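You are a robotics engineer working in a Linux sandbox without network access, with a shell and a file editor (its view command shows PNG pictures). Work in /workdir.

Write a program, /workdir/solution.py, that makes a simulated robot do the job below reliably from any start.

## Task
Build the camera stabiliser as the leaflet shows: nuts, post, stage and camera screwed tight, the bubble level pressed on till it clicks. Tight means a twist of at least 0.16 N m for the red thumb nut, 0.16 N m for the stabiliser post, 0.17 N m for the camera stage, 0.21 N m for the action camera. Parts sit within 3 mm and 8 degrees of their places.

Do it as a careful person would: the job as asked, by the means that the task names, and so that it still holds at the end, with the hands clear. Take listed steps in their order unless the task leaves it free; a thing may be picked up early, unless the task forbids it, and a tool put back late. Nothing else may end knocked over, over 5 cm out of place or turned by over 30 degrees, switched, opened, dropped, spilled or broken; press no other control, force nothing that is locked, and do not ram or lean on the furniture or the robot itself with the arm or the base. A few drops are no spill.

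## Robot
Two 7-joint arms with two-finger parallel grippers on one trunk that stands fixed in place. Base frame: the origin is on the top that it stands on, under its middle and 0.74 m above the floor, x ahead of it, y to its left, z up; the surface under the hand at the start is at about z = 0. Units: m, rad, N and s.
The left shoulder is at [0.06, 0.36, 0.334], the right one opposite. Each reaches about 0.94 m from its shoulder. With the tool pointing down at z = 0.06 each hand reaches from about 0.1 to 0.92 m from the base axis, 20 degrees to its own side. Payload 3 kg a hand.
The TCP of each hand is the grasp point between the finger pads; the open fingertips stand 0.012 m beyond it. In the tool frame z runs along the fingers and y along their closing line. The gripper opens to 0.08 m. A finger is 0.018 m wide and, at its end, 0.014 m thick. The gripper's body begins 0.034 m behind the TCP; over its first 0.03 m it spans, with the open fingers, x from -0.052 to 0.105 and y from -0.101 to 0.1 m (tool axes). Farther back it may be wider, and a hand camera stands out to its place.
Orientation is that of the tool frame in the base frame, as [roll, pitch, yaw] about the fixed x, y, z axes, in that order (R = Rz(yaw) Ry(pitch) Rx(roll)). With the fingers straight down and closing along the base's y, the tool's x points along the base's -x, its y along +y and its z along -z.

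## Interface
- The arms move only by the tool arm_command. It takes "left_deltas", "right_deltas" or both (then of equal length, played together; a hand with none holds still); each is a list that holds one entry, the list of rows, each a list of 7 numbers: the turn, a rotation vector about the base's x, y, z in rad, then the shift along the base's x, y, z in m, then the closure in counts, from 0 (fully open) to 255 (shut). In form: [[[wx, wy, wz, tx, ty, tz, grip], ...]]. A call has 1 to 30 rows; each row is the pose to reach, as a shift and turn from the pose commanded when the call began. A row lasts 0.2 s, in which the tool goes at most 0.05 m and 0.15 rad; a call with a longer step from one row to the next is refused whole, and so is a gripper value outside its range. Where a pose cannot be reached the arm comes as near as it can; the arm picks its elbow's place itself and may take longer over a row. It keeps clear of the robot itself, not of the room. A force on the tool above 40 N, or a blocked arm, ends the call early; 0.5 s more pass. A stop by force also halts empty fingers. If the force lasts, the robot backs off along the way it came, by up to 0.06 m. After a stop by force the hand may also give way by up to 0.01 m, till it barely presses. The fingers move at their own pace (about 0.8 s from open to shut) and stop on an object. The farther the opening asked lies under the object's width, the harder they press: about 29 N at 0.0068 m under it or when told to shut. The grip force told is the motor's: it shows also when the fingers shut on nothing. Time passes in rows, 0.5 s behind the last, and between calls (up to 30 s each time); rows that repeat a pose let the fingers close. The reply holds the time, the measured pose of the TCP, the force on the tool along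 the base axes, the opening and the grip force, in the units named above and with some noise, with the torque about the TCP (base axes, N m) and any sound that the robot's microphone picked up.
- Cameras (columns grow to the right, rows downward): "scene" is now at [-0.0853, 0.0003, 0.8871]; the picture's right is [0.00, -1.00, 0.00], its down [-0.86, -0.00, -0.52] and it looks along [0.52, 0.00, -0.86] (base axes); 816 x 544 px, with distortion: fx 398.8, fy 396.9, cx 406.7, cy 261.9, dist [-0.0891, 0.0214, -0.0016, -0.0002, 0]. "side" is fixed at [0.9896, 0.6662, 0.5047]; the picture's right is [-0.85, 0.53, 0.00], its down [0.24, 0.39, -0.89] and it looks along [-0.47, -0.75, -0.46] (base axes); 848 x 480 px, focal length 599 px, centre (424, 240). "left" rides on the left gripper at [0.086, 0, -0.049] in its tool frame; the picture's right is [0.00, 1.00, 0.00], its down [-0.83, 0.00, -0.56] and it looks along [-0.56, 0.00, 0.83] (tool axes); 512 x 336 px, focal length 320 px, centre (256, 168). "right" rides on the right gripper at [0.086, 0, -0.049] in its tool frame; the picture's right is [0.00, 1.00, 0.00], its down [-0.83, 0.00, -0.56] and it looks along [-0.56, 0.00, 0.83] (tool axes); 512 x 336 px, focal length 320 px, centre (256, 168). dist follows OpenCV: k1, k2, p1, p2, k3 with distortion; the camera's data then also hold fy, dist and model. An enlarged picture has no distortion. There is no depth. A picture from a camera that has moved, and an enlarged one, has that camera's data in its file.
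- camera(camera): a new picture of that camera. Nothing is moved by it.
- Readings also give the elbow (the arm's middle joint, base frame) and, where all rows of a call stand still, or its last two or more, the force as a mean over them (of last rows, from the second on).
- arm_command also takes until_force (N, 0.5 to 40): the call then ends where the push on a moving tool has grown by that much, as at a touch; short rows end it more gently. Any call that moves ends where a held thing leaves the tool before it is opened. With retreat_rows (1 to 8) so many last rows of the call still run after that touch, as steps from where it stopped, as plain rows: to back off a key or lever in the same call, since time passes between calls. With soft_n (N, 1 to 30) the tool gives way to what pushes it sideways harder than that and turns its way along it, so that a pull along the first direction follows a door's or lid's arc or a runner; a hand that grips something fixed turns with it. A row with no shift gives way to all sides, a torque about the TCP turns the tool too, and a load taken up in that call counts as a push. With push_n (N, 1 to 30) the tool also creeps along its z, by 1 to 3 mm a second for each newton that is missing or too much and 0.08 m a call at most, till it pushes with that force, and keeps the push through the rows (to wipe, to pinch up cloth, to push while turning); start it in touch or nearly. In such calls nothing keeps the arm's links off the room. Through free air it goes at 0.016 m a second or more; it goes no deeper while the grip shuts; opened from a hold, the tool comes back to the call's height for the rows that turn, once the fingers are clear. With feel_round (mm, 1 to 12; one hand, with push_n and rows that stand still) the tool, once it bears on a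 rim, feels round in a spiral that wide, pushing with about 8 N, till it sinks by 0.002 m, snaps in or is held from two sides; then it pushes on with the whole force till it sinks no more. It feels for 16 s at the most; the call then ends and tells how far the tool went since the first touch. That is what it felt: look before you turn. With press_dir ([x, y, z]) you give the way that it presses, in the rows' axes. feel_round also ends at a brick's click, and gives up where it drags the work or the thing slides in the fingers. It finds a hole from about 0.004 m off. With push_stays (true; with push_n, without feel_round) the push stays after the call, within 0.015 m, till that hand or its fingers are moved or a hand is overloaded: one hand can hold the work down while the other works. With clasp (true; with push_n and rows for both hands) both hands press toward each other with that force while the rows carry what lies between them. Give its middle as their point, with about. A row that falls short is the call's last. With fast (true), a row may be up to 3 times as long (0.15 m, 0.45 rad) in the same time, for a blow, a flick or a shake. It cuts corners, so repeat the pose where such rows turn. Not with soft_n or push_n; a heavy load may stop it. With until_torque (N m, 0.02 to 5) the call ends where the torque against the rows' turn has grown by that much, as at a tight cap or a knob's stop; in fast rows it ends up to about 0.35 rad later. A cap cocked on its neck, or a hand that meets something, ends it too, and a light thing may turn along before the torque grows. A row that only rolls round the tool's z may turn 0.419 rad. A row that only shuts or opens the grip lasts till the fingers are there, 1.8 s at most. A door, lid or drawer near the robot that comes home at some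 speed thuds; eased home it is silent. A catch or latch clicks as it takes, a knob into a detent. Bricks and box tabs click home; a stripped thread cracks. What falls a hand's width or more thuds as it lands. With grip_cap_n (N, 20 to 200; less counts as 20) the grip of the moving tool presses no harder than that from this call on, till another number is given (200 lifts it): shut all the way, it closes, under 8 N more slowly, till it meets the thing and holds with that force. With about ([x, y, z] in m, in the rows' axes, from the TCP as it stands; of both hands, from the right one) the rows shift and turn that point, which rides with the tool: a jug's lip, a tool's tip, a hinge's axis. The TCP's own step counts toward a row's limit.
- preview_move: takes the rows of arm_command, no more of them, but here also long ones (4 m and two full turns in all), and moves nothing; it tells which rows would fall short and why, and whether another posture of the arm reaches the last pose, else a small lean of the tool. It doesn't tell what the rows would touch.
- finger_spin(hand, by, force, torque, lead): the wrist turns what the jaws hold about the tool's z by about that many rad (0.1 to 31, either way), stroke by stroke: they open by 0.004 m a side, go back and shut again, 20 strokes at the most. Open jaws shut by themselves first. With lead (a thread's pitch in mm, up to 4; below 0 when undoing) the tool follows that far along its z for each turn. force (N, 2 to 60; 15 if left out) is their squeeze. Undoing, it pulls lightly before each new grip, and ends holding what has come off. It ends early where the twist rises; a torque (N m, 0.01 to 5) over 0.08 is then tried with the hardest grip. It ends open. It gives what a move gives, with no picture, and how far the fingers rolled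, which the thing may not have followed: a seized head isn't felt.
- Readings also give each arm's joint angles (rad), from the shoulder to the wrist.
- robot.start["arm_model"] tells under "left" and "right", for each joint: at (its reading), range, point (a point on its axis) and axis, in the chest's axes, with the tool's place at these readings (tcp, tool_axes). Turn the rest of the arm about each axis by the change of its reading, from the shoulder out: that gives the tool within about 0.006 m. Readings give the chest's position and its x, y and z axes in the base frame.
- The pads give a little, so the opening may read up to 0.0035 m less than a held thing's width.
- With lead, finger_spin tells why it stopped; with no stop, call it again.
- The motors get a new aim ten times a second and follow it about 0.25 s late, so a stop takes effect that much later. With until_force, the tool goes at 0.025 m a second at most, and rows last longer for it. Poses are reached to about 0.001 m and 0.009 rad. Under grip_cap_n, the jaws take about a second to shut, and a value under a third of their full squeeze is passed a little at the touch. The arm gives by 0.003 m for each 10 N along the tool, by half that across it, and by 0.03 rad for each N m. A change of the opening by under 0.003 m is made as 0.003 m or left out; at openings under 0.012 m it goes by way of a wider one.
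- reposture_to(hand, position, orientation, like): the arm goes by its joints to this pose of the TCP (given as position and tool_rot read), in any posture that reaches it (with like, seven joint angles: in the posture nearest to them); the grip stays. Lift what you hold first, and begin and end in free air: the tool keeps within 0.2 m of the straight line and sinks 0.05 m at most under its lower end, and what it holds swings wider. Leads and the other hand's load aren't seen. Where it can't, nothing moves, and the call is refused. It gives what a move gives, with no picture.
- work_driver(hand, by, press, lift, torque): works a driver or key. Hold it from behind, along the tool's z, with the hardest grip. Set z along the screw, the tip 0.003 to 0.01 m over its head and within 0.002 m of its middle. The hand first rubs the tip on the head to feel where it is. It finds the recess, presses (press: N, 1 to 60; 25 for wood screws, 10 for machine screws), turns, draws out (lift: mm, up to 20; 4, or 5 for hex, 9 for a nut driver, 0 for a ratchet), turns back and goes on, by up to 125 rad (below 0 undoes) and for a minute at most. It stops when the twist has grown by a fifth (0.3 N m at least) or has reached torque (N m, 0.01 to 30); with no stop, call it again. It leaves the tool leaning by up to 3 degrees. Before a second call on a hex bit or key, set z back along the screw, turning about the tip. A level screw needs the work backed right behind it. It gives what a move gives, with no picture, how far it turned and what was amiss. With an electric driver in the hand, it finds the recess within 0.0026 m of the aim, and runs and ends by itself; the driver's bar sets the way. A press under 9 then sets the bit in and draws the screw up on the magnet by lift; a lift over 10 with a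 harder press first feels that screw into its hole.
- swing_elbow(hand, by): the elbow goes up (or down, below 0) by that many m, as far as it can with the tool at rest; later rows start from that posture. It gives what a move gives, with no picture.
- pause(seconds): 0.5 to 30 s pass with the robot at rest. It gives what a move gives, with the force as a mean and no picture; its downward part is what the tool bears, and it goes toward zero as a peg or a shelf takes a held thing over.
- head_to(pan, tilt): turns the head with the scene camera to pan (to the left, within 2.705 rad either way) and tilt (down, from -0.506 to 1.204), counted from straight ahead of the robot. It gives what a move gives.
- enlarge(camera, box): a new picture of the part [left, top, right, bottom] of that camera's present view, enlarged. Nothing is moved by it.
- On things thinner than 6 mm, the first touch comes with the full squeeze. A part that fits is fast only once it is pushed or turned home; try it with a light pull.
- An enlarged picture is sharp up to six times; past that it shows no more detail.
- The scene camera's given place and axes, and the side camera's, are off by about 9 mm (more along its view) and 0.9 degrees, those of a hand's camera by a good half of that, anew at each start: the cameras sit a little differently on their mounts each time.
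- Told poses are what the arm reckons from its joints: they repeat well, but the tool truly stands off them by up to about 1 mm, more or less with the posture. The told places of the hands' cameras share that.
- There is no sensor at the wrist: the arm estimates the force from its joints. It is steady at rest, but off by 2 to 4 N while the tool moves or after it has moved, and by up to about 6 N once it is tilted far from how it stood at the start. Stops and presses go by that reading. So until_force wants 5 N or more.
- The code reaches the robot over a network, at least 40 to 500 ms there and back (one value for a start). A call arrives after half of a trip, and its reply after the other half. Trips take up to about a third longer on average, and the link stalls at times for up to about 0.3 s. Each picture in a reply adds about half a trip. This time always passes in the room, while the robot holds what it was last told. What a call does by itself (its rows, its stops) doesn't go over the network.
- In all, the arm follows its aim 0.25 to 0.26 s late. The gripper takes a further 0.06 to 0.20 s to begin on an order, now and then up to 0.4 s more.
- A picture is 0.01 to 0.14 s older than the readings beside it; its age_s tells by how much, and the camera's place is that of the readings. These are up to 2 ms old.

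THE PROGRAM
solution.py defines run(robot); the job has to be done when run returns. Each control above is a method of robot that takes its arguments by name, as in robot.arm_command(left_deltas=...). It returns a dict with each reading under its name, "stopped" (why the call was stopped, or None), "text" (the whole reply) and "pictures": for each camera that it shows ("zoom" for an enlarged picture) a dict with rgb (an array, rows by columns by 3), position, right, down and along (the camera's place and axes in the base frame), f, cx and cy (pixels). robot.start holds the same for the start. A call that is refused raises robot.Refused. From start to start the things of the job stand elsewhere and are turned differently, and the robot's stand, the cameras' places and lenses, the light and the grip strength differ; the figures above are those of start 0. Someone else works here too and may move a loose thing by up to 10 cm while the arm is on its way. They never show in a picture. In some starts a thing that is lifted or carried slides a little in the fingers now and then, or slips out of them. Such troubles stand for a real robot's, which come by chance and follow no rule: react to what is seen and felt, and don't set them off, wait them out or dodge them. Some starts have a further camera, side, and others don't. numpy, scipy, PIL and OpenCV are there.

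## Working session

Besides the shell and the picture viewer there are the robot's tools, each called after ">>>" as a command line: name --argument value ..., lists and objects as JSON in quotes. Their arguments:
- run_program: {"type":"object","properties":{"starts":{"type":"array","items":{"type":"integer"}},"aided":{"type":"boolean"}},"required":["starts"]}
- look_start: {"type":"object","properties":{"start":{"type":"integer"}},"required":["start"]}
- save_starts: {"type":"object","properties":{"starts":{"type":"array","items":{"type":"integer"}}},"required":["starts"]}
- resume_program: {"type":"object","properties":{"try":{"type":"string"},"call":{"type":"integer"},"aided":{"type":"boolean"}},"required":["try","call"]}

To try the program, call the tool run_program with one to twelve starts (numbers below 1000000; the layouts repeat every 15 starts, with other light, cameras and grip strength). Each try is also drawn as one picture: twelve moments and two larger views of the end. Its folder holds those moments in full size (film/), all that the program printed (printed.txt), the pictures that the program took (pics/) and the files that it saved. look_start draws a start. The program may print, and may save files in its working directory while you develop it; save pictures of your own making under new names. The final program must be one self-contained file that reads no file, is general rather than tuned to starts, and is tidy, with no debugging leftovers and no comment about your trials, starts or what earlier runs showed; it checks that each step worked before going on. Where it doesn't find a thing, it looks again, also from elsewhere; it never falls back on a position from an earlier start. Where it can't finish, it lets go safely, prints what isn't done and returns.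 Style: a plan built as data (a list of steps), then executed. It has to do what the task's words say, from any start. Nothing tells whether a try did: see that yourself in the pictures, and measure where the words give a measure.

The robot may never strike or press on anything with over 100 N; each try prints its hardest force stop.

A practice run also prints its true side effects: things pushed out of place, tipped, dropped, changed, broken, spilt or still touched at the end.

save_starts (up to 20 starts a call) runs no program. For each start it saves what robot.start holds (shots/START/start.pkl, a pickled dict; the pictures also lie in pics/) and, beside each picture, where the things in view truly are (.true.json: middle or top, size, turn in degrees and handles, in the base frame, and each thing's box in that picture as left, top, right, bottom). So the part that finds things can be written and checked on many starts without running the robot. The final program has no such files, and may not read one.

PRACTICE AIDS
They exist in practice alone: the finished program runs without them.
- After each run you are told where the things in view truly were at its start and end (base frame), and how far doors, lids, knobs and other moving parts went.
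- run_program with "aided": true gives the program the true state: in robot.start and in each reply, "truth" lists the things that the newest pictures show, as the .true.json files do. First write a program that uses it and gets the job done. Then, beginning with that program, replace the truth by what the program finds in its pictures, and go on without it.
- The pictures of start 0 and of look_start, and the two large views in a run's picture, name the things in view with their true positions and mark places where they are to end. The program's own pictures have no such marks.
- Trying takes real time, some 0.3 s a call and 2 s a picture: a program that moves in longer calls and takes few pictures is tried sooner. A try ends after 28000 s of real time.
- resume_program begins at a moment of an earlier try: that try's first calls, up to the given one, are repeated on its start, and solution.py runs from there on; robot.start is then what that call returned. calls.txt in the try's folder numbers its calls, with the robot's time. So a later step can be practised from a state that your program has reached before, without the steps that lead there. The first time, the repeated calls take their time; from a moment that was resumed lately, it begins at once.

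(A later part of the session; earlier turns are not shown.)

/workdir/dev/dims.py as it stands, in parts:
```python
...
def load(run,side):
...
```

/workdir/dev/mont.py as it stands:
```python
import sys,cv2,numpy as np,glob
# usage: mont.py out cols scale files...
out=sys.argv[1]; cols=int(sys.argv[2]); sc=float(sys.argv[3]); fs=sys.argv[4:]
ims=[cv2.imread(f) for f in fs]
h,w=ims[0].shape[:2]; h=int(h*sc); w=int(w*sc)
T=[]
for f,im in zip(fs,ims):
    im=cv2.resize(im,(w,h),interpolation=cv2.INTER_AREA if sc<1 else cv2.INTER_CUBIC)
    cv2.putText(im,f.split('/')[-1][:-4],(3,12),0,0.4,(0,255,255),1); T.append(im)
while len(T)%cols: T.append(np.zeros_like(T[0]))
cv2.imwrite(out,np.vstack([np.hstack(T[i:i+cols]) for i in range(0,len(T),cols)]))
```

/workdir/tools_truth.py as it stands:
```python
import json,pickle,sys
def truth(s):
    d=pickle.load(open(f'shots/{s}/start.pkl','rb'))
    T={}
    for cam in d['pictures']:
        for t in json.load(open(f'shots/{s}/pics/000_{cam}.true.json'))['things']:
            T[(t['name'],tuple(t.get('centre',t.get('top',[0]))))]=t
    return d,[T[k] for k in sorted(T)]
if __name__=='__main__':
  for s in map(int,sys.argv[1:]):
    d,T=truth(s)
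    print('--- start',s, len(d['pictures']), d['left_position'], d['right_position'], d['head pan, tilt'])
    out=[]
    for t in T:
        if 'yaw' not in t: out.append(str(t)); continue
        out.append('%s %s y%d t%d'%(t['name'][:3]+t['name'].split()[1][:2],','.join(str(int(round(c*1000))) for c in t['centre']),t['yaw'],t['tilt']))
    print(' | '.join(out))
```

```bash
cd /workdir; ls src; python - <<'E'
import pickle,numpy as np
np.set_printoptions(precision=3,suppress=True,linewidth=200)
am,log=pickle.load(open('runs/012_start10/log.pkl','rb'))
import pprint; pprint.pprint(am,width=200)
for l in log[:44]: print(l[0][0],l[4],l[6],round(l[9],1),np.linalg.norm(l[7]-l[4]).round(4))
d=pickle.load(open('shots/0/start.pkl','rb')); print(d.keys())
E
for s in 0 1 2 3 4 5 6 7 8 9 10 11 12 13 14; do python tools_truth.py $s; done
```

```text
{'left': {'at': [0.33737, -0.04573, 0.10786, 2.15478, 0.00524, 1.03201, 0.44296],
          'axis': [[0.0, 0.0, -1.0], [0.331, 0.9436, 0.0], [0.0432, -0.0152, -0.999], [0.4305, 0.9026, 0.0049], [-0.7759, 0.3673, 0.5128], [0.428, 0.9038, 0.0004], [-0.0005, -0.0002, 1.0]],
          'point': [[0.06, 0.36, 0.0], [0.06, 0.36, 0.0], [0.0463, 0.3648, 0.3157], [0.1207, 0.3293, 0.3195], [0.4567, 0.1697, 0.1934], [0.4567, 0.1697, 0.1934], [0.5363, 0.1321, 0.0864]],
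          'range': [[-2.86234, 2.86234], [-1.72788, 1.72788], [-2.86234, 2.86234], [0.10472, 3.03687], [-2.86234, 2.86234], [-0.57596, 3.12414], [-3.64774, 2.07694]],
          'slides': [False, False, False, False, False, False, False],
          'tcp': [0.5364, 0.1321, -0.0136],
          'tool_axes': [[-1.0, -0.0007, -0.0005], [-0.0007, 1.0, 0.0002], [0.0005, 0.0002, -1.0]]},
 'right': {'at': [0.10088, -0.12025, 0.09355, 2.34433, 0.01379, 0.91543, 0.18431],
           'axis': [[0.0, 0.0, 1.0], [-0.1008, 0.9949, 0.0], [-0.1193, -0.0121, 0.9928], [-0.1926, 0.9812, -0.0112], [0.7802, 0.1462, -0.6082], [-0.1844, 0.9829, -0.0003], [0.0015, 0.0, -1.0]],
           'point': [[0.06, -0.36, 0.0], [0.06, -0.36, 0.0], [0.0223, -0.3638, 0.3138], [0.1027, -0.3479, 0.3236], [0.4513, -0.2814, 0.1555], [0.4513, -0.2814, 0.1555], [0.538, -0.2652, 0.0486]],
           'range': [[-2.86234, 2.86234], [-1.72788, 1.72788], [-2.86234, 2.86234], [0.10472, 3.03687], [-2.86234, 2.86234], [-0.57596, 3.12414], [-3.64774, 2.07694]],
           'slides': [False, False, False, False, False, False, False],
           'tcp': [0.5381, -0.2652, -0.0514],
           'tool_axes': [[-1.0, -0.0012, -0.0015], [-0.0012, 1.0, 0.0], [0.0015, 0.0, -1.0]]}}
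r [ 0.489 -0.397  0.309] [ 0.003 -0.328 -0.087  2.485 -0.033  0.983 -0.272] 5.5 0.0007
r [ 0.593 -0.142  0.333] [ 0.276  0.084  0.117  1.963 -0.014  1.094 -0.791] 2.4 0.0003
r [ 0.498 -0.105  0.347] [ 0.312 -0.136  0.209  2.182  0.026  1.096  1.161] 3.7 0.0005
r [ 0.453 -0.046  0.316] [ 0.379 -0.237  0.337  2.449 -0.243  0.668  1.105] 1.6 0.0009
r [ 0.48  -0.411  0.358] [ 0.192 -0.417 -0.288  2.417 -0.124  1.127  0.202] 2.8 0.0008
r [ 0.373 -0.406  0.331] [ 0.38  -0.649 -0.572  2.573 -0.089  1.395 -0.829] 2.4 0.0004
r [ 0.576 -0.238  0.355] [ 0.752 -0.012 -0.764  2.103  0.805  1.295 -1.194] 3.0 0.0013
r [ 0.601 -0.229  0.316] [ 0.728 -0.103 -0.504  2.327  0.126  0.578 -0.34 ] 3.0 0.0005
r [ 0.489 -0.304  0.309] [ 0.726 -0.382 -0.571  2.471 -0.239  1.009 -0.97 ] 2.3 0.0009
r [ 0.383 -0.327  0.311] [ 0.841 -0.639 -0.993  2.545  0.162  1.4   -1.552] 2.1 0.0007
r [ 0.476 -0.079  0.3  ] [ 0.99  -0.113 -0.391  2.276 -0.049  0.969 -0.801] 2.9 0.0015
r [ 0.413 -0.051  0.338] [ 0.995 -0.173 -0.527  2.304  0.728  1.253 -0.236] 2.9 0.0017
r [ 0.615 -0.149  0.335] [ 0.833  0.14  -0.588  1.932  0.476  1.108 -1.646] 3.7 0.0005
r [ 0.593 -0.366  0.34 ] [ 0.44   0.318 -0.77   1.761  0.735  1.778 -1.88 ] 2.1 0.0015
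r [ 0.341 -0.338  0.31 ] [ 0.284 -0.634 -0.574  2.71   0.344  1.408 -0.377] 2.8 0.0007
r [ 0.322 -0.073  0.325] [ 0.607 -0.496  0.213  2.574  0.113  1.056 -0.094] 2.4 0.0011
r [ 0.446 -0.291  0.339] [ 0.414 -0.173 -0.653  2.381  0.819  1.63  -0.442] 3.0 0.0013
r [ 0.499 -0.042  0.36 ] [ 0.67  -0.171 -0.243  2.403  1.464  0.895 -0.318] 2.2 0.0013
r [ 0.572 -0.278  0.308] [ 0.473 -0.065 -0.311  2.206 -0.023  0.998 -0.75 ] 3.2 0.0008
r [ 0.47  -0.226  0.35 ] [ 0.372 -0.522 -0.014  2.637 -0.262  0.731  0.497] 2.2 0.001
r [ 0.468 -0.123  0.307] [ 0.497 -0.049 -0.058  2.164  0.237  1.299  0.457] 2.0 0.0005
r [ 0.423 -0.221  0.358] [ 0.588 -0.524 -0.201  2.512 -0.106  1.147 -0.843] 3.0 0.0005
l [0.571 0.231 0.355] [ 0.129 -0.077  0.115  2.098  0.014  1.124  1.054] 72.3 0.0006
l [0.481 0.05  0.308] [ 0.475 -0.129  0.096  2.346  0.438  0.766 -1.005] 4.0 0.0002
l [0.417 0.311 0.332] [ 0.035 -0.592  0.093  2.641  0.061  1.089 -0.063] 2.8 0.0005
l [0.417 0.348 0.307] [ 0.023 -0.201 -0.443  2.508  0.812  1.59  -0.36 ] 2.6 0.0002
l [0.598 0.133 0.358] [ 0.316 -0.009 -0.141  2.224  1.407  1.028 -0.843] 2.6 0.0008
l [0.631 0.045 0.359] [ 0.421  0.18  -0.065  1.901  0.935  0.962 -0.248] 1.4 0.0005
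l [0.446 0.187 0.301] [ 0.379 -0.382 -0.059  2.595  0.415  0.871  0.26 ] 2.3 0.0004
l [0.567 0.158 0.313] [ 0.555  0.239 -0.543  2.026  1.143  1.593 -2.346] 4.1 0.0002
l [0.407 0.349 0.336] [ 0.075 -0.56  -0.379  2.66   0.599  1.251  0.473] 4.8 0.0003
l [0.467 0.125 0.329] [ 0.52  -0.265 -0.209  2.473  0.904  0.977 -0.339] 2.4 0.001
l [0.581 0.234 0.352] [ 0.337 -0.047 -0.096  2.072 -0.007  1.119  0.433] 2.2 0.0007
l [0.578 0.068 0.305] [ 0.471  0.044 -0.052  2.224  1.129  0.682 -0.956] 2.5 0.0004
l [ 0.522 -0.034  0.311] [ 0.66   0.059  0.059  2.161 -0.157  0.595  1.41 ] 2.7 0.0008
l [0.634 0.023 0.331] [ 0.503  0.677  0.072  1.037 -0.079  1.777 -0.522] 3.4 0.0007
l [0.411 0.013 0.303] [ 0.667 -0.272  0.101  2.595  1.332  0.44  -2.171] 2.8 0.0004
l [0.635 0.324 0.34 ] [ 0.159  0.077 -0.098  1.953  0.01   1.108 -1.681] 3.6 0.0012
l [0.327 0.006 0.322] [ 0.482 -0.452  0.225  2.756  1.689  0.906 -0.353] 4.0 0.0017
l [0.352 0.298 0.339] [-0.155 -1.04   0.222  2.923  0.536  1.087  0.71 ] 2.4 0.0013
l [0.462 0.272 0.309] [-0.297 -0.438  0.489  2.532  0.243  1.016  0.824] 1.6 0.0014
l [0.391 0.145 0.328] [-0.019 -0.539  0.552  2.539  0.309  1.098  0.429] 2.6 0.0009
l [0.327 0.338 0.304] [ 0.117 -0.73   0.12   2.777 -0.168  1.339 -0.932] 2.8 0.001
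l [0.431 0.012 0.323] [ 0.36  -0.288  0.414  2.55   2.368  0.393 -0.602] 4.5 0.001
dict_keys(['stopped', 'text', 'time', 'left_position', 'left_tool_rot', 'left_wrist_force', 'left_ft_torque', 'left_finger_gap', 'left_grip_force', 'left_joint angles', 'left_elbow', 'right_position', 'right_tool_rot', 'right_wrist_force', 'right_ft_torque', 'right_finger_gap', 'right_grip_force', 'right_joint angles', 'right_elbow', 'chest position', 'chest axes', 'head pan, tilt', 'pictures', 'arm_model'])
--- start 0 4 [0.5898, 0.2356, 0.2744] [0.604, -0.2707, 0.2778] [0.005, 1.026]
actca 551,274,32 y89 t90 | beari 671,-51,12 y-159 t40 | buble 655,109,19 y-105 t0 | camst 484,296,26 y102 t0 | gimha 395,270,52 y-147 t1 | larco 311,-319,5 y-131 t0 | larco 411,-161,17 y-104 t0 | larco 571,-392,5 y117 t0 | larco 621,-231,17 y-150 t0 | redth 331,-241,13 y81 t90 | redth 374,-51,19 y-92 t0 | smaco 426,-358,13 y2 t30 | smaco 495,-149,17 y82 t0 | stafo 495,0,39 y90 t0 | stapo 410,200,95 y90 t0 | topco 641,302,18 y-47 t0
--- start 1 4 [0.5454, 0.0517, 0.2949] [0.5386, -0.4399, 0.2826] [-0.098, 1.026]
actca 347,131,32 y-121 t90 | beari 648,237,16 y28 t0 | buble 607,-68,19 y-95 t0 | camst 498,107,26 y151 t0 | gimha 480,174,26 y-58 t90 | larco 332,-467,11 y168 t16 | larco 582,-505,5 y66 t0 | larco 585,-395,17 y144 t0 | larco 630,-295,17 y69 t0 | redth 486,-459,12 y-59 t50 | redth 613,-186,19 y-155 t0 | smaco 298,-373,5 y19 t0 | smaco 376,-366,17 y-1 t0 | stafo 495,-100,39 y90 t0 | stapo 410,100,95 y90 t0 | topco 618,138,18 y-149 t0
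--- start 2 4 [0.4994, 0.1813, 0.3531] [0.5804, -0.3413, 0.2753] [0.007, 1.037]
actca 560,176,32 y-178 t90 | beari 521,341,16 y-9 t0 | buble 402,12,19 y0 t0 | camst 382,78,26 y119 t0 | gimha 293,260,14 y146 t90 | larco 402,-356,15 y-125 t26 | larco 472,-225,17 y42 t0 | larco 567,-416,5 y-33 t0 | larco 590,-55,17 y-90 t0 | redth 452,-132,19 y-91 t0 | redth 632,-372,7 y-25 t0 | smaco 304,-273,5 y148 t0 | smaco 611,-164,17 y-88 t0 | stafo 495,0,39 y90 t0 | stapo 410,200,95 y90 t0 | topco 620,31,18 y68 t0
--- start 3 4 [0.6381, 0.2346, 0.3575] [0.4787, -0.2285, 0.3433] [-0.012, 1.023]
actca 511,246,32 y102 t90 | beari 640,161,16 y86 t0 | buble 570,21,19 y-154 t0 | camst 390,111,26 y117 t0 | gimha 286,246,14 y-170 t90 | larco 315,-53,5 y48 t0 | larco 420,-99,17 y-99 t0 | larco 450,-397,5 y-14 t0 | larco 641,-276,17 y5 t0 | redth 351,-320,19 y-131 t0 | redth 635,-130,19 y-20 t0 | smaco 360,-126,17 y-91 t0 | smaco 526,-389,5 y-36 t0 | stafo 495,0,39 y90 t0 | stapo 410,200,95 y90 t0 | topco 435,311,18 y153 t0
--- start 4 4 [0.5392, 0.1558, 0.3452] [0.4969, -0.2191, 0.3554] [0.003, 1.021]
actca 532,161,32 y36 t88 | beari 378,324,16 y-86 t0 | buble 636,15,19 y111 t0 | camst 409,98,26 y-137 t0 | gimha 307,241,15 y24 t86 | larco 291,-277,5 y-38 t0 | larco 338,-108,14 y137 t25 | larco 464,-230,17 y-125 t0 | larco 645,-184,17 y28 t0 | redth 336,-356,10 y-21 t26 | redth 645,-364,7 y118 t0 | smaco 470,-314,17 y48 t0 | smaco 575,-354,14 y-171 t37 | stafo 495,0,39 y90 t0 | stapo 410,200,95 y90 t0 | topco 335,46,12 y131 t34
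--- start 5 4 [0.5406, 0.2007, 0.3257] [0.5074, -0.2809, 0.2965] [-0.019, 1.033]
actca 336,288,29 y6 t90 | beari 545,301,16 y-135 t0 | buble 624,365,11 y-6 t89 | camst 466,201,26 y66 t0 | gimha 296,151,14 y161 t90 | larco 349,-72,17 y142 t0 | larco 378,-227,17 y-4 t0 | larco 574,-135,17 y63 t0 | larco 624,-225,17 y-132 t0 | redth 519,-370,7 y-117 t0 | redth 567,-300,19 y173 t0 | smaco 391,-167,17 y96 t0 | smaco 419,-105,17 y56 t0 | stafo 495,0,39 y90 t0 | stapo 410,200,95 y90 t0 | topco 576,33,18 y37 t0
--- start 6 4 [0.5738, 0.0794, 0.3205] [0.4508, -0.4981, 0.3252] [-0.157, 1.026]
actca 325,174,25 y0 t90 | beari 352,-64,16 y173 t0 | buble 654,-12,19 y23 t0 | camst 483,57,26 y125 t0 | gimha 549,85,26 y-3 t90 | larco 361,-230,17 y-129 t0 | larco 390,-517,5 y-178 t0 | larco 456,-245,17 y112 t0 | larco 637,-244,17 y132 t0 | redth 463,-325,19 y-152 t0 | redth 555,-194,19 y68 t0 | smaco 598,-500,5 y-10 t0 | smaco 620,-162,17 y-105 t0 | stapo 410,100,95 y90 t0 | topco 628,-63,18 y-65 t0 | {'name': 'tour t-shirt', 'centre': [0.286, -0.586, 0.035], 'corners': [[0.19, -0.584, 0.031], [0.304, -0.709, 0.005], [0.401, -0.616, 0.003], [0.235, -0.5, 0.059]], 'top_z': 0.103, 'own_corners': [[0.262, -0.526, 0.001], [0.309, -0.577, 0.001], [0.276, -0.692, 0.001], [0.247, -0.61, 0.001]], 'lies_open': 0.17, 'neck': [0.265, -0.602, 0.077], 'box': [0, 289, 135, 438]}
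--- start 7 4 [0.6033, 0.3523, 0.346] [0.6453, -0.1805, 0.3331] [0.072, 1.018]
actca 559,285,32 y139 t90 | beari 619,194,16 y107 t0 | buble 637,446,19 y-179 t0 | camst 459,377,26 y-66 t0 | gimha 292,288,14 y-157 t90 | larco 347,-264,12 y1 t20 | larco 423,-179,17 y-175 t0 | larco 569,-291,5 y128 t0 | larco 576,-143,17 y-29 t0 | redpa 433,539,7 y-25 t90 | redth 423,-40,19 y-132 t0 | redth 461,-263,13 y-178 t90 | smaco 330,33,11 y152 t22 | smaco 612,78,17 y-75 t0 | stapo 410,300,95 y90 t0 | topco 658,399,18 y-30 t0
--- start 8 4 [0.5156, -0.0093, 0.3152] [0.4432, -0.5064, 0.3598] [-0.279, 1.025]
actca 364,15,32 y-44 t89 | beari 617,-79,16 y113 t0 | buble 686,40,11 y113 t89 | camst 478,82,26 y-179 t0 | gimha 560,74,26 y146 t90 | larco 325,-301,11 y178 t16 | larco 369,-409,17 y173 t0 | larco 471,-420,17 y93 t0 | larco 564,-290,17 y-155 t0 | redth 368,-227,19 y-48 t0 | redth 498,-494,7 y-161 t0 | smaco 553,-433,17 y110 t0 | smaco 600,-149,17 y160 t0 | stafo 495,-100,39 y90 t0 | stapo 410,100,95 y90 t0 | topco 663,145,18 y164 t0
--- start 9 4 [0.5056, 0.2285, 0.2731] [0.6006, -0.2287, 0.288] [0.147, 1.007]
actca 506,253,32 y-143 t88 | beari 643,204,16 y59 t0 | buble 660,413,19 y-141 t0 | camst 354,246,26 y-104 t0 | gimha 512,443,20 y-86 t90 | larco 319,-203,5 y64 t0 | larco 321,59,5 y-37 t0 | larco 392,-129,17 y-108 t0 | larco 399,78,17 y-99 t0 | redth 376,-37,19 y156 t0 | redth 458,-179,19 y-138 t0 | smaco 413,-259,12 y-157 t27 | smaco 508,-92,17 y88 t0 | stafo 495,100,39 y90 t0 | stapo 410,300,95 y90 t0 | topco 557,84,18 y34 t0
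--- start 10 4 [0.5363, 0.1323, 0.3204] [0.5384, -0.265, 0.2825] [0.028, 0.99]
actca 601,302,32 y-51 t90 | beari 459,349,16 y58 t0 | buble 631,54,19 y126 t0 | camst 389,94,26 y94 t0 | gimha 568,166,26 y-97 t90 | larco 374,-181,17 y74 t0 | larco 392,-93,17 y114 t0 | larco 404,-250,17 y14 t0 | larco 608,-132,17 y-1 t0 | redth 463,-392,7 y39 t0 | redth 566,-270,19 y37 t0 | smaco 565,-338,17 y143 t0 | smaco 650,-49,17 y-141 t0 | stafo 495,0,39 y90 t0 | stapo 410,200,95 y90 t0 | topco 671,98,13 y57 t50
--- start 11 4 [0.6093, 0.1973, 0.3003] [0.5211, -0.2766, 0.2642] [-0.119, 1.005]
actca 551,261,32 y157 t90 | beari 664,218,16 y-164 t0 | buble 640,174,19 y-105 t0 | camst 534,161,26 y-171 t0 | gimha 364,108,26 y92 t90 | larco 359,-225,17 y-98 t0 | larco 391,-92,17 y-54 t0 | larco 513,-280,17 y-95 t0 | larco 591,-58,17 y-98 t0 | redth 627,-115,19 y55 t0 | redth 643,-377,7 y-152 t0 | smaco 372,-289,17 y58 t0 | smaco 629,-192,17 y173 t0 | stafo 495,0,39 y90 t0 | stapo 410,200,95 y90 t0 | topco 561,10,18 y-27 t0
--- start 12 4 [0.523, 0.1355, 0.3] [0.5814, -0.3662, 0.2543] [-0.169, 1.056]
actca 603,151,32 y-25 t90 | beari 658,23,16 y134 t0 | buble 585,46,19 y42 t0 | camst 371,254,26 y9 t0 | gimha 307,121,15 y25 t79 | larco 371,-273,17 y-156 t0 | larco 375,-393,5 y114 t0 | larco 385,-199,17 y-1 t0 | larco 637,-135,17 y75 t0 | redth 326,-185,7 y-65 t0 | redth 455,-199,19 y15 t0 | smaco 313,-109,5 y-159 t0 | smaco 421,-99,17 y6 t0 | stafo 495,0,39 y90 t0 | stapo 410,200,95 y90 t0 | topco 419,52,18 y-67 t0
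--- start 13 4 [0.5964, 0.0149, 0.353] [0.43, -0.5463, 0.3139] [-0.035, 1.002]
actca 540,153,32 y-48 t90 | beari 663,-231,16 y-115 t0 | buble 412,-64,19 y-164 t0 | camst 358,14,26 y17 t0 | gimha 351,217,20 y170 t90 | larco 405,-395,17 y90 t0 | larco 474,-391,17 y-29 t0 | larco 569,-243,17 y122 t0 | larco 614,-152,17 y114 t0 | redth 387,-477,7 y82 t0 | redth 475,-227,19 y-3 t0 | smaco 424,-151,17 y-94 t0 | smaco 647,-509,5 y15 t0 | stapo 410,100,95 y90 t0 | topco 674,92,12 y-53 t37 | {'name': 'tour t-shirt', 'centre': [0.286, -0.586, 0.035], 'corners': [[0.19, -0.584, 0.031], [0.304, -0.709, 0.005], [0.401, -0.616, 0.003], [0.235, -0.5, 0.059]], 'top_z': 0.103, 'own_corners': [[0.262, -0.526, 0.001], [0.309, -0.577, 0.001], [0.276, -0.692, 0.001], [0.247, -0.61, 0.001]], 'lies_open': 0.17, 'neck': [0.265, -0.602, 0.077], 'box': [138, 268, 244, 365]}
--- start 14 4 [0.5936, 0.0721, 0.2578] [0.4129, -0.3658, 0.2792] [-0.14, 1.018]
actca 610,86,32 y111 t90 | beari 674,64,11 y155 t31 | buble 556,-118,19 y142 t0 | camst 509,139,26 y134 t0 | gimha 408,47,26 y29 t90 | larco 278,-369,5 y-67 t0 | larco 374,-205,17 y-16 t0 | larco 416,-383,17 y-41 t0 | larco 563,-314,17 y-178 t0 | redth 564,-427,19 y-50 t0 | redth 569,-169,19 y161 t0 | smaco 625,-323,17 y87 t0 | smaco 643,-143,17 y179 t0 | stafo 495,-100,39 y90 t0 | stapo 410,100,95 y90 t0 | topco 456,220,18 y-134 t0
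```

View /workdir/start0/pics/000_scene.png

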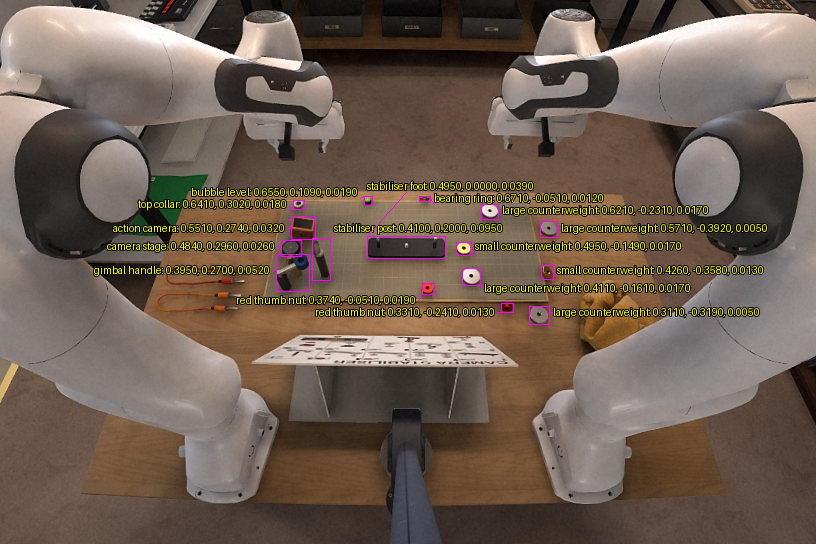

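```bash
cd /workdir; cat > dev/ik1.py <<'E'
import pickle,numpy as np
from scipy.spatial.transform import Rotation as Rot
from scipy.optimize import least_squares
np.set_printoptions(precision=3,suppress=True,linewidth=200)
am,log=pickle.load(open('runs/012_start10/log.pkl','rb'))
def rod(a,t):
    K=np.array([[0,-a[2],a[1]],[a[2],0,-a[0]],[-a[1],a[0],0]]); return np.eye(3)+np.sin(t)*K+(1-np.cos(t))*K@K
class Ch:
    def __init__(s,m):
        s.at=np.array(m['at']); s.ax=np.array(m['axis']); s.ax/=np.linalg.norm(s.ax,axis=1)[:,None]; s.pt=np.array(m['point'])+[0,0,.334]; s.tcp=np.array(m['tcp'])+[0,0,.334]; s.R=Rot.from_matrix(np.array(m['tool_axes']).T).as_matrix(); s.rg=np.array(m['range'])
    def fk(s,q):
        R=np.eye(3); p=np.zeros(3); A=[];P=[]
        for i in range(7):
            A.append(R@s.ax[i]); P.append(R@s.pt[i]+p)
            Ri=rod(s.ax[i],q[i]-s.at[i]); p=p+R@(s.pt[i]-Ri@s.pt[i]); R=R@Ri
        t=R@s.tcp+p; A=np.array(A); P=np.array(P)
        return t,R@s.R,np.vstack([np.cross(A,t-P).T,A.T]),P
C={k:Ch(v) for k,v in am.items()}
def sim(l,w,k,rest,kl,n=12):
    c=C[l[0]]; q=l[1].copy(); p0,R0,p1,R1=l[2:6]; rv=Rot.from_matrix(R1@R0.T).as_rotvec()
    rows=max(np.linalg.norm(p1-p0)/.04,np.linalg.norm(rv)/.14)
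    for i in range(1,n+1):
        p=p0+(p1-p0)*i/n; R=Rot.from_rotvec(rv*i/n).as_matrix()@R0
        for it in range(2 if i<n else 3):
            t,Rt,J,P=c.fk(q); e=np.r_[p-t,Rot.from_matrix(R@Rt.T).as_rotvec()]
            Jp=(J*w).T@np.linalg.inv((J*w)@J.T+1e-6*np.eye(6)); dq=Jp@e
            if it==0:
                mid=c.rg.mean(1); h=(c.rg[:,1]-c.rg[:,0])/2; u=(q-mid)/h
                g=k*(rest-q)-kl*u**5
                dq+=(np.eye(7)-Jp@J)@g*rows/n
            q=q+dq
    return q
if __name__=='__main__':
    print('fk err',max(np.linalg.norm(C[l[0]].fk(l[6])[0]-l[7]) for l in log))
    def err(*a): return np.array([np.linalg.norm(C[l[0]].fk(sim(l,*a))[3][3]-C[l[0]].fk(l[6])[3][3]) for l in log])
    rest=np.array([0,-.3,0,2.2,0,1.1,0])
    for k in (0,.01,.03,.1): e=err(np.ones(7),k,rest,0); print(k,e.mean(),e.max())
    print(err(np.ones(7),0,rest,0))
    def res(x): 
        return np.concatenate([sim(l,np.exp(np.r_[0,x[:6]]),x[6],np.r_[x[7],-.3,x[8],2.2,x[9],1.1,x[10]],x[11],6)-l[6] for l in log])
    r=least_squares(res,np.r_[np.zeros(6),.01,0,0,0,0,0],loss='soft_l1',f_scale=.05,max_nfev=15); x=r.x; print(x)
    e=err(np.exp(np.r_[0,x[:6]]),x[6],np.r_[x[7],-.3,x[8],2.2,x[9],1.1,x[10]],x[11]); print(e,e.mean())
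E
time python dev/ik1.py
```

```text
fk err 0.0011062980596275352
0 0.0017846821433719837 0.005541953559856946
0.01 0.0024917530602152895 0.008707879572868116
0.03 0.005473648427724628 0.019975486289994456
0.1 0.012778922884435301 0.05045455578880062
[0.    0.    0.001 0.    0.001 0.002 0.001 0.001 0.005 0.002 0.002 0.004 0.002 0.001 0.003 0.003 0.001 0.001 0.001 0.006 0.    0.004 0.001 0.    0.001 0.    0.    0.001 0.004 0.005 0.003 0.002 0.001
 0.    0.001 0.004 0.    0.001 0.001 0.002 0.001 0.003 0.003 0.003]
[ 0.327  0.033 -0.578  0.113  0.033  0.035  0.005 -1.032 -1.34  10.975 12.754  0.22 ]
[0.    0.    0.001 0.001 0.004 0.    0.001 0.001 0.006 0.002 0.002 0.005 0.001 0.001 0.003 0.002 0.002 0.001 0.    0.006 0.    0.004 0.001 0.001 0.002 0.    0.    0.    0.004 0.001 0.001 0.002 0.001
 0.    0.001 0.003 0.    0.001 0.003 0.012 0.001 0.001 0.003 0.001] 0.0018824736126110532
real	0m25.809s
user	0m25.708s
sys	0m0.092s
```

```bash
cd /workdir; python dev/mont.py tmp/m.png 2 1 shots/7/pics/000_scene.png shots/8/pics/000_scene.png shots/9/pics/000_side.png shots/13/pics/000_side.png; for r in 007_start10 008_start10 011_start10; do echo == $r; cut -c1-210 runs/$r/printed.txt | head -70; done
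```

```text
== 007_start10
gripped right t 10.9 p [ 0.3915 -0.0939  0.0254] F [-0.1 -0.9  0.4] T [ 0.07 -0.06  0.02] gap 0.0435 gf 28.9 stop None []
lifted right t 12.3 p [ 0.3918 -0.0937  0.1197] F [ 0.2 -1.7 -1.7] T [ 0.18  0.2  -0.13] gap 0.0435 gf 28.7 stop None []
above right t 15.4 p [ 0.4945 -0.0725  0.0832] F [ 0.4 -0.6 -0.8] T [0.09 0.01 0.12] gap 0.0435 gf 28.7 stop None []
down right t 19.0 p [ 0.4947 -0.072   0.0375] F [ 0.7 -0.9  1.8] T [0.   0.19 0.07] gap 0.0435 gf 29.2 stop stopped in row 13 (right hand): the force on the tool changed by as much as was asked; the commanded p
gripped right t 29.1 p [ 0.608  -0.1322  0.0257] F [0.5 0.  0.1] T [0.07 0.13 0.13] gap 0.0435 gf 28.7 stop None []
lifted right t 30.5 p [ 0.6075 -0.1323  0.1202] F [ 0.2 -1.2 -1. ] T [-0.09  0.11 -0.11] gap 0.0435 gf 29.4 stop None []
above right t 33.8 p [ 0.4968 -0.0724  0.0837] F [ 0.3 -1.4 -0.6] T [0.08 0.14 0.13] gap 0.0435 gf 29.5 stop None []
down right t 35.3 p [ 0.4978 -0.0722  0.0796] F [-0.2 -1.4  1.3] T [ 0.12  0.11 -0.03] gap 0.0435 gf 28.8 stop stopped in row 3 (right hand): the force on the tool changed by as much as was asked; the commanded
felt right t 41.9 p [ 0.4949 -0.0719  0.0479] F [-0.2 -0.7  0.8] T [0.23 0.01 0.09] gap 0.0435 gf 29.1 stop stopped in row 3 (right hand): it sank and bears again, or is held from two sides; the commanded pose 
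down2 right t 43.3 p [ 0.495  -0.0716  0.0479] F [-0.4 -0.6  1.1] T [ 0.11 -0.08  0.07] gap 0.0435 gf 28.6 stop stopped in row 1 (right hand): the force on the tool changed by as much as was asked; the commande
gripped right t 55.3 p [ 0.5646 -0.338   0.0253] F [0.6 0.  0.2] T [ 0.06 -0.04  0.04] gap 0.034 gf 28.7 stop None []
lifted right t 56.9 p [ 0.5645 -0.3373  0.1194] F [ 1.1 -0.6 -0.1] T [ 0.01  0.22 -0.02] gap 0.034 gf 29.4 stop None []
above right t 61.6 p [ 0.4957 -0.073   0.083 ] F [ 0.3 -0.6  0. ] T [ 0.08  0.02 -0.01] gap 0.034 gf 28.4 stop None []
down right t 63.1 p [ 0.496  -0.0729  0.0792] F [ 0.3 -0.8  1. ] T [0.04 0.12 0.08] gap 0.034 gf 29.3 stop stopped in row 4 (right hand): the force on the tool changed by as much as was asked; the commanded pos
felt right t 68.8 p [ 0.4934 -0.0719  0.0569] F [ 0.3 -0.7  0.3] T [0.15 0.03 0.1 ] gap 0.034 gf 28.8 stop stopped in row 3 (right hand): it sank and bears again, or is held from two sides; the commanded pose i
down2 right t 69.8 p [ 0.4935 -0.0719  0.0569] F [-1.2 -2.   5.1] T [0.13 0.02 0.09] gap 0.034 gf 28.9 stop None []
gripped right t 81.7 p [ 0.5655 -0.2689  0.0271] F [ 0.9 -1.5  0.8] T [0.16 0.08 0.12] gap 0.0262 gf 28.6 stop None []
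lifted right t 83.1 p [ 0.5653 -0.2689  0.1196] F [ 0.6 -0.9 -1.2] T [0.12 0.16 0.07] gap 0.0262 gf 28.8 stop None []
above right t 86.8 p [ 0.4944 -0.0713  0.0856] F [ 1.1 -1.4  1. ] T [0.07 0.26 0.06] gap 0.0262 gf 28.6 stop None []
down right t 88.3 p [ 0.495  -0.0711  0.0804] F [ 0.7 -1.8  0.9] T [0.08 0.08 0.06] gap 0.0262 gf 28.6 stop stopped in row 3 (right hand): the force on the tool changed by as much as was asked; the commanded po
felt right t 95.0 p [ 0.4943 -0.0723  0.076 ] F [ 2.9 -5.4  0.2] T [ 0.14  0.05 -0.07] gap 0.0262 gf 28.6 stop stopped in row 3 (right hand): it sank and bears again, or is held from two sides; the commanded po
finger_spin right t 158.2 p [ 0.4904 -0.0721  0.0718] F [ 0.2 -1.6  0.9] T [-0.01  0.08 -0.11] gap 0.0413 gf 0.1 stop None ['fingers rolled: 17.628', 'strokes: 7']
finger_spin right t 220.3 p [ 0.4889 -0.0751  0.0683] F [ 0.2 -1.3  0.8] T [ 0.13 -0.04  0.03] gap 0.0413 gf 0.1 stop None ['fingers rolled: 15.708', 'strokes: 6']
finger_spin right t 268.1 p [ 0.4888 -0.0748  0.0662] F [-0.2 -1.2  0.7] T [0.11 0.04 0.05] gap 0.0416 gf 0.1 stop the twist at the wrist rose to the torque asked for ['fingers rolled: 7.086', 'strokes: 5', 'st
finger_spin right t 296.4 p [ 0.488  -0.075   0.0664] F [ 1.1 -1.3  0.6] T [ 0.1   0.2  -0.08] gap 0.041 gf 0.0 stop the twist at the wrist rose to the torque asked for ['fingers rolled: 2.862', 'strokes: 4', '
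== 008_start10
begin 8884.110575914383
gripped l wall 8 t 9.6 [409.5 199.5 151.6] yaw 0.0 F [-0.5 -0.4 -0.4] T [ 0.01 -0.09 -0.07] gap 0.014 gf 29.0 
lifted l wall 11 t 10.8 [409.3 200.1 229.5] yaw 0.1 F [ 0.6 -0.8 -2.3] T [ 0.05  0.06 -0.04] gap 0.014 gf 29.0 
 l wall 15 t 15.6 [494.9  -0.3 230. ] yaw 79.5 F [ 0.2  0.8 -2.2] T [-0.15  0.08 -0.15] gap 0.014 gf 28.7 
[5.76, 0.0]
above l wall 18 t 18.0 [495.1  -0.  178.2] yaw 80.1 F [-0.4  0.5 -0.7] T [-0.05  0.01  0.04] gap 0.014 gf 29.1 
down l wall 21 t 19.8 [495.   -0.  168.9] yaw 80.1 F [-0.6 -0.9 -0.3] T [ 0.07  0.01 -0.06] gap 0.014 gf 29.0 stopped in row 4 (left hand): the force on the tool changed by as much as was asked; cp now lies on 
felt l wall 72 t 37.7 [496.    1.5 168.4] yaw 81.0 F [-0.3 -3.4  4.3] T [ 0.02 -0.08 -0.09] gap 0.014 gf 29.1 the left tool went since the first touch: [0.0009, 0.0016, -0.0003]
fwd l wall 86 t 42.6 [495.8   1.5 167.6] yaw 177.0 F [-1.2  0.4  7.3] T [-0.18  0.16  0.03] gap 0.014 gf 29.2 
open l wall 89 t 44.4 [495.8   1.4 167.6] yaw 177.0 F [0.4 1.  0.1] T [-0.27  0.07  0.03] gap 0.0219 gf 0.1 
back l wall 92 t 47.6 [495.5   3.  164.4] yaw 81.0 F [-0.5 -2.4 -1.5] T [ 0.13 -0.02 -0.07] gap 0.0219 gf 0.0 
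shut l wall 94 t 48.8 [495.5   2.9 164.5] yaw 80.5 F [ 0.  -2.3 -1.2] T [ 0.08  0.04 -0.07] gap 0.0138 gf 29.3 
fwd l wall 107 t 53.2 [495.6   3.3 163.6] yaw 176.7 F [ 1.4  1.6 -1. ] T [-0.28  0.13 -0.1 ] gap 0.0138 gf 28.9 
open l wall 109 t 54.5 [495.5   3.2 163.6] yaw 176.8 F [ 1.6  1.3 -0.8] T [-0.28  0.16 -0.08] gap 0.0219 gf 0.1 
back l wall 111 t 57.7 [495.5   2.9 163.5] yaw 80.8 F [ 1.7  0.2 -0.3] T [-0.19  0.13 -0.06] gap 0.0219 gf 0.0 
shut l wall 113 t 58.9 [495.6   3.  163.5] yaw 80.4 F [ 1.5  0.1 -0.1] T [-0.16  0.08 -0.02] gap 0.0138 gf 28.5 
fwd l wall 124 t 62.1 [495.    2.9 162.7] yaw 176.8 F [ 0.2 -0.5  0.5] T [-0.02  0.08  0.01] gap 0.0138 gf 28.7 
open l wall 126 t 63.4 [495.    3.  162.7] yaw 176.9 F [ 0.8 -0.3  0.4] T [0.01 0.08 0.03] gap 0.0219 gf 0.0 
back l wall 128 t 66.6 [495.6   3.3 162. ] yaw 80.7 F [ 0.6  0.  -2.2] T [0.1  0.15 0.06] gap 0.0219 gf 0.1 
shut l wall 130 t 67.8 [495.5   3.2 162. ] yaw 80.3 F [-0.2  0.  -2.1] T [0.1  0.1  0.09] gap 0.014 gf 29.1 
fwd l wall 140 t 71.0 [495.8   3.8 161.3] yaw 176.7 F [ 0.  -1.2  0.1] T [-0.05  0.16 -0.04] gap 0.014 gf 29.2 
open l wall 143 t 72.8 [495.9   2.8 161. ] yaw 176.8 F [ 1.  -1.6  0.3] T [ 0.    0.24 -0.07] gap 0.0219 gf 0.0 
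back l wall 145 t 76.1 [495.7   3.2 161.2] yaw 80.4 F [ 0.2 -0.7  0.6] T [-0.03  0.07 -0.03] gap 0.0219 gf 0.1 
shut l wall 147 t 77.3 [495.8   3.3 161.1] yaw 80.2 F [ 0.7 -0.2  0.9] T [-0.08  0.06 -0.02] gap 0.014 gf 27.9 
fwd l wall 157 t 80.5 [495.4   3.  160.5] yaw 176.7 F [-1.1 -0.9  2.3] T [-0.06  0.06 -0.07] gap 0.014 gf 29.5 
open l wall 159 t 82.3 [495.1   2.9 160.5] yaw 176.8 F [-0.3  0.2  1.4] T [-0.08 -0.12 -0.05] gap 0.0219 gf 0.1 
back l wall 162 t 85.5 [495.4   3.3 160.5] yaw 81.0 F [ 0.5  0.  -1.3] T [-0.02  0.19 -0.02] gap 0.0219 gf 0.0 
shut l wall 164 t 86.9 [495.3   3.1 160.6] yaw 80.5 F [-0.3  0.7 -1.5] T [-0.03  0.15 -0.02] gap 0.0138 gf 29.1 
fwd l wall 176 t 91.0 [495.1   2.9 160.1] yaw 176.8 F [ 0.6 -1.3  0.3] T [-0.04  0.01  0.01] gap 0.0138 gf 28.8 
open l wall 179 t 92.2 [495.1   3.  160. ] yaw 176.9 F [ 0.6 -0.6  0.2] T [-0.01 -0.01 -0.03] gap 0.0216 gf 0.2 
back l wall 181 t 95.4 [495.4   3.5 159.8] yaw 80.5 F [0.6 0.8 0.2] T [-0.14  0.    0.02] gap 0.0216 gf 0.1 
shut l wall 183 t 96.6 [495.5   3.5 159.7] yaw 80.6 F [1.3 0.1 0.9] T [-0.08  0.02  0.01] gap 0.0138 gf 28.6 
fwd l wall 197 t 101.0 [495.6   3.  159.6] yaw 177.0 F [ 0.6 -0.6  1.3] T [0.14 0.01 0.05] gap 0.014 gf 29.2 
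open l wall 199 t 102.3 [495.6   3.3 159. ] yaw 176.8 F [-0.2 -0.2 -1.3] T [ 0.1  -0.1  -0.16] gap 0.0219 gf 0.1 
back l wall 201 t 105.5 [496.    3.  158.5] yaw 80.6 F [ 0.9 -0.4 -1.1] T [ 0.1   0.08 -0.12] gap 0.0219 gf 0.1 
shut l wall 203 t 106.7 [496.    3.1 159.3] yaw 80.4 F [ 1.5 -0.7  0.7] T [ 0.1   0.1  -0.13] gap 0.014 gf 28.9 
fwd l wall 208 t 108.1 [494.5   2.8 159.3] yaw 48.1 F [-1.5  0.   0.7] T [-0.02  0.08  0.08] gap 0.0138 gf 29.0 stopped in row 3 (left hand): the torque grew by the amount asked; cp is now the measured one
creep l wall 212 t 109.6 [495.4   3.  159.3] yaw 45.3 F [ 0.5  0.2 -0.3] T [-0.1  -0.2   0.21] gap 0.0138 gf 29.0 
creep l wall 215 t 110.6 [495.1   2.9 159.3] yaw 42.8 F [-0.2 -1.8  0.4] T [0.04 0.02 0.25] gap 0.0138 gf 29.3 
creep l wall 219 t 111.6 [495.2   3.1 159.3] yaw 39.8 F [ 0.3 -0.8  0.8] T [0.03 0.01 0.26] gap 0.0138 gf 29.2 
creep l wall 222 t 112.6 [495.2   3.  159.3] yaw 36.8 F [-0.2  0.6 -0.4] T [-0.16 -0.03  0.24] gap 0.0138 gf 28.4 
creep l wall 225 t 113.7 [495.    3.  159.3] yaw 33.9 F [-1.2  0.8 -0.8] T [-0.22  0.    0.09] gap 0.0138 gf 29.0 
creep l wall 229 t 114.7 [495.2   3.1 159.3] yaw 31.1 F [-0.7  0.4 -1.5] T [-0.17  0.02  0.21] gap 0.0138 gf 28.9 
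end 9114.457268953323
== 011_start10
hold r wall 103 t 261.6 [471.9 -82.6  28.9] yaw -99.9 F [ 0.2 -0.3  1.7] T [-0.19  0.1   0.01] gap 0.0578 gf 29.1 the right upper arm leant on something, up to 5 N
[ 0.237  0.232  0.459  2.152 -0.145  0.787  1.248]
fwd l wall 144 t 270.4 [494.8   3.3 203.3] yaw 122.7 F [ 0.6 -0.8  1.1] T [ 0.03  0.02 -0.04] gap 0.047 gf 28.1 
fwd l wall 185 t 280.4 [495.    3.2 201.8] yaw 122.9 F [ 1.2  0.6 -0.3] T [-0.07  0.1  -0.08] gap 0.047 gf 29.0 
fwd l wall 225 t 289.8 [494.3   2.5 202.3] yaw 169.7 F [ 0.1  1.3 -0.1] T [-0.24  0.06 -0.08] gap 0.047 gf 28.0 stopped in row 12 (left hand): the torque grew by the amount asked; cp is now the measured one
creep l wall 230 t 290.8 [494.4   2.8 202.2] yaw 168.3 F [ 0.5  0.6 -0.7] T [-0.04 -0.05  0.14] gap 0.047 gf 28.3 
creep l wall 234 t 291.9 [494.5   2.8 202.2] yaw 166.9 F [ 0.  -0.3 -1. ] T [ 0.05 -0.01  0.18] gap 0.047 gf 28.3 
creep l wall 239 t 292.9 [494.5   2.9 202.2] yaw 165.1 F [-0.7 -0.2  0.9] T [ 0.07 -0.18  0.13] gap 0.047 gf 27.6 
q l wall 260 t 298.2 [494.6   2.8 279.6] yaw -38.3 F [ 0.2  0.6 -0.9] T [ 0.02 -0.03 -0.08] gap 0.0599 gf 0.0 
[-0.08   0.138  0.787  2.086 -0.112  0.96   0.098]
camera l wall 305 t 310.9 [597.3 301.   36.5] yaw 43.2 F [-1.   0.2 -0.4] T [-0.14 -0.13 -0.1 ] gap 0.0656 gf 28.7 
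turned l wall 328 t 316.2 [581.  201.5 121.9] yaw 89.9 F [ 1.5 -0.1 -2.8] T [-0.18  0.12 -0.25] gap 0.0656 gf 28.7 
set l wall 339 t 319.3 [580.8 201.9  41.7] yaw 90.0 F [-0.1  1.1 -1.6] T [-0.4   0.23  0.  ] gap 0.0656 gf 29.0 stopped in row 4 (left hand): the force on the tool changed by as much as was asked; cp now lies o
gripped l wall 390 t 333.4 [579.3 200.4  53.6] yaw 90.3 F [ 2.2  0.8 -0.5] T [-0.22  0.13 -0.01] gap 0.0645 gf 29.0 
lifted l wall 399 t 335.4 [579.5 200.6 280.4] yaw 90.2 F [ 0.5 -0.6 -2.1] T [ 0.01 -0.07 -0.12] gap 0.0645 gf 28.8 
camera down l wall 427 t 342.0 [495.9   2.7 248.8] yaw 70.2 F [ 1.1 -0.6  1.2] T [0.05 0.12 0.05] gap 0.0643 gf 27.5 stopped in row 4 (left hand): the force on the tool changed by as much as was asked; cp now l
fwd l wall 442 t 344.9 [495.3   2.7 247.9] yaw -109.9 F [-1.5  0.7 -3.3] T [-0.23  0.13 -0.12] gap 0.061 gf 26.5 
fwd l wall 474 t 353.1 [495.1   1.7 247.9] yaw -110.3 F [ 0.  -3.   0.3] T [-0.08  0.24 -0.07] gap 0.061 gf 28.3 
fwd l wall 506 t 361.5 [494.8   1.2 247.3] yaw -110.1 F [ 1.  -4.7 -1.4] T [-0.17  0.04  0.  ] gap 0.0608 gf 29.1 
fwd l wall 541 t 370.6 [494.6   1.3 247. ] yaw -110.2 F [-0.3 -4.7 -1.2] T [0.03 0.05 0.07] gap 0.0605 gf 29.0 
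fwd l wall 578 t 379.8 [494.8   1.8 245.9] yaw -110.3 F [-0.5 -3.5 -0.1] T [-0.25  0.11  0.1 ] gap 0.0602 gf 28.5 
fwd l wall 615 t 389.2 [494.7   1.5 245.6] yaw -110.1 F [ 0.5 -3.5 -0.5] T [ 0.    0.38 -0.01] gap 0.0599 gf 29.0 
fwd l wall 646 t 396.8 [495.9   2.2 244.7] yaw -27.2 F [ 0.1 -0.5 -2.5] T [-0.05 -0.36  0.26] gap 0.0602 gf 18.5 stopped in row 6 (left hand): the torque grew by the amount asked; cp is now the measured one
creep l wall 650 t 397.8 [495.2   2.4 244.6] yaw -27.5 F [ 0.2 -0.4 -2.2] T [-0.2  -0.04  0.54] gap 0.0599 gf 28.6 
creep l wall 654 t 398.8 [495.4   2.4 244.6] yaw -28.0 F [ 0.7 -1.5 -1.9] T [-0.19  0.    1.  ] gap 0.0599 gf 28.2 
creep l wall 659 t 399.9 [495.7   2.2 244.6] yaw -28.6 F [ 0.7 -1.8 -2.3] T [-0.15 -0.04  1.34] gap 0.0599 gf 28.8 
gripped l wall 713 t 414.9 [636.1  51.8  90. ] yaw -100.0 F [0.  1.  0.3] T [-0.24  0.11 -0.09] gap 0.0 gf 22.7 the left forearm leant on something, up to 9 N | hardest press of base, trunk or arm so far: 42 N 
lifted l wall 720 t 416.9 [630.   55.2 298.8] yaw -100.0 F [1.3 1.4 0.1] T [-0.18  0.22 -0.13] gap 0.0 gf 22.9 hardest press of base, trunk or arm so far: 42 N | stops so far: 2
press l wall 739 t 422.5 [495.1   3.4 266.5] yaw -100.0 F [ 0.   0.  -1.1] T [-0.07  0.07  0.04] gap 0.0 gf 22.6 hardest press of base, trunk or arm so far: 42 N | stops so far: 2
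press l wall 743 t 423.7 [495.1   3.4 265. ] yaw -100.0 F [-0.2  0.2  1.3] T [-0.06  0.    0.06] gap 0.0 gf 22.8 hardest press of base, trunk or arm so far: 42 N | stops so far: 2
press l wall 748 t 425.0 [495.5   3.2 264.9] yaw -100.0 F [-1.6  1.   7.4] T [-0.04  0.    0.07] gap 0.0 gf 22.9 hardest press of base, trunk or arm so far: 42 N | stops so far: 2
press l wall 753 t 426.2 [496.3   2.8 265. ] yaw -100.0 F [-1.9  3.  14.3] T [-0.13  0.04  0.02] gap 0.0 gf 22.7 hardest press of base, trunk or arm so far: 42 N | stops so far: 2
press l wall 758 t 427.4 [496.7   2.6 265.1] yaw -100.0 F [-1.2  3.3 18.1] T [-0.12  0.04  0.01] gap 0.0 gf 22.2 hardest press of base, trunk or arm so far: 42 N | stops so far: 2
press l wall 763 t 428.6 [496.6   2.6 265. ] yaw -100.0 F [-2.7  4.7 26. ] T [0.   0.12 0.  ] gap 0.0 gf 23.0 hardest press of base, trunk or arm so far: 42 N | stops so far: 2
```

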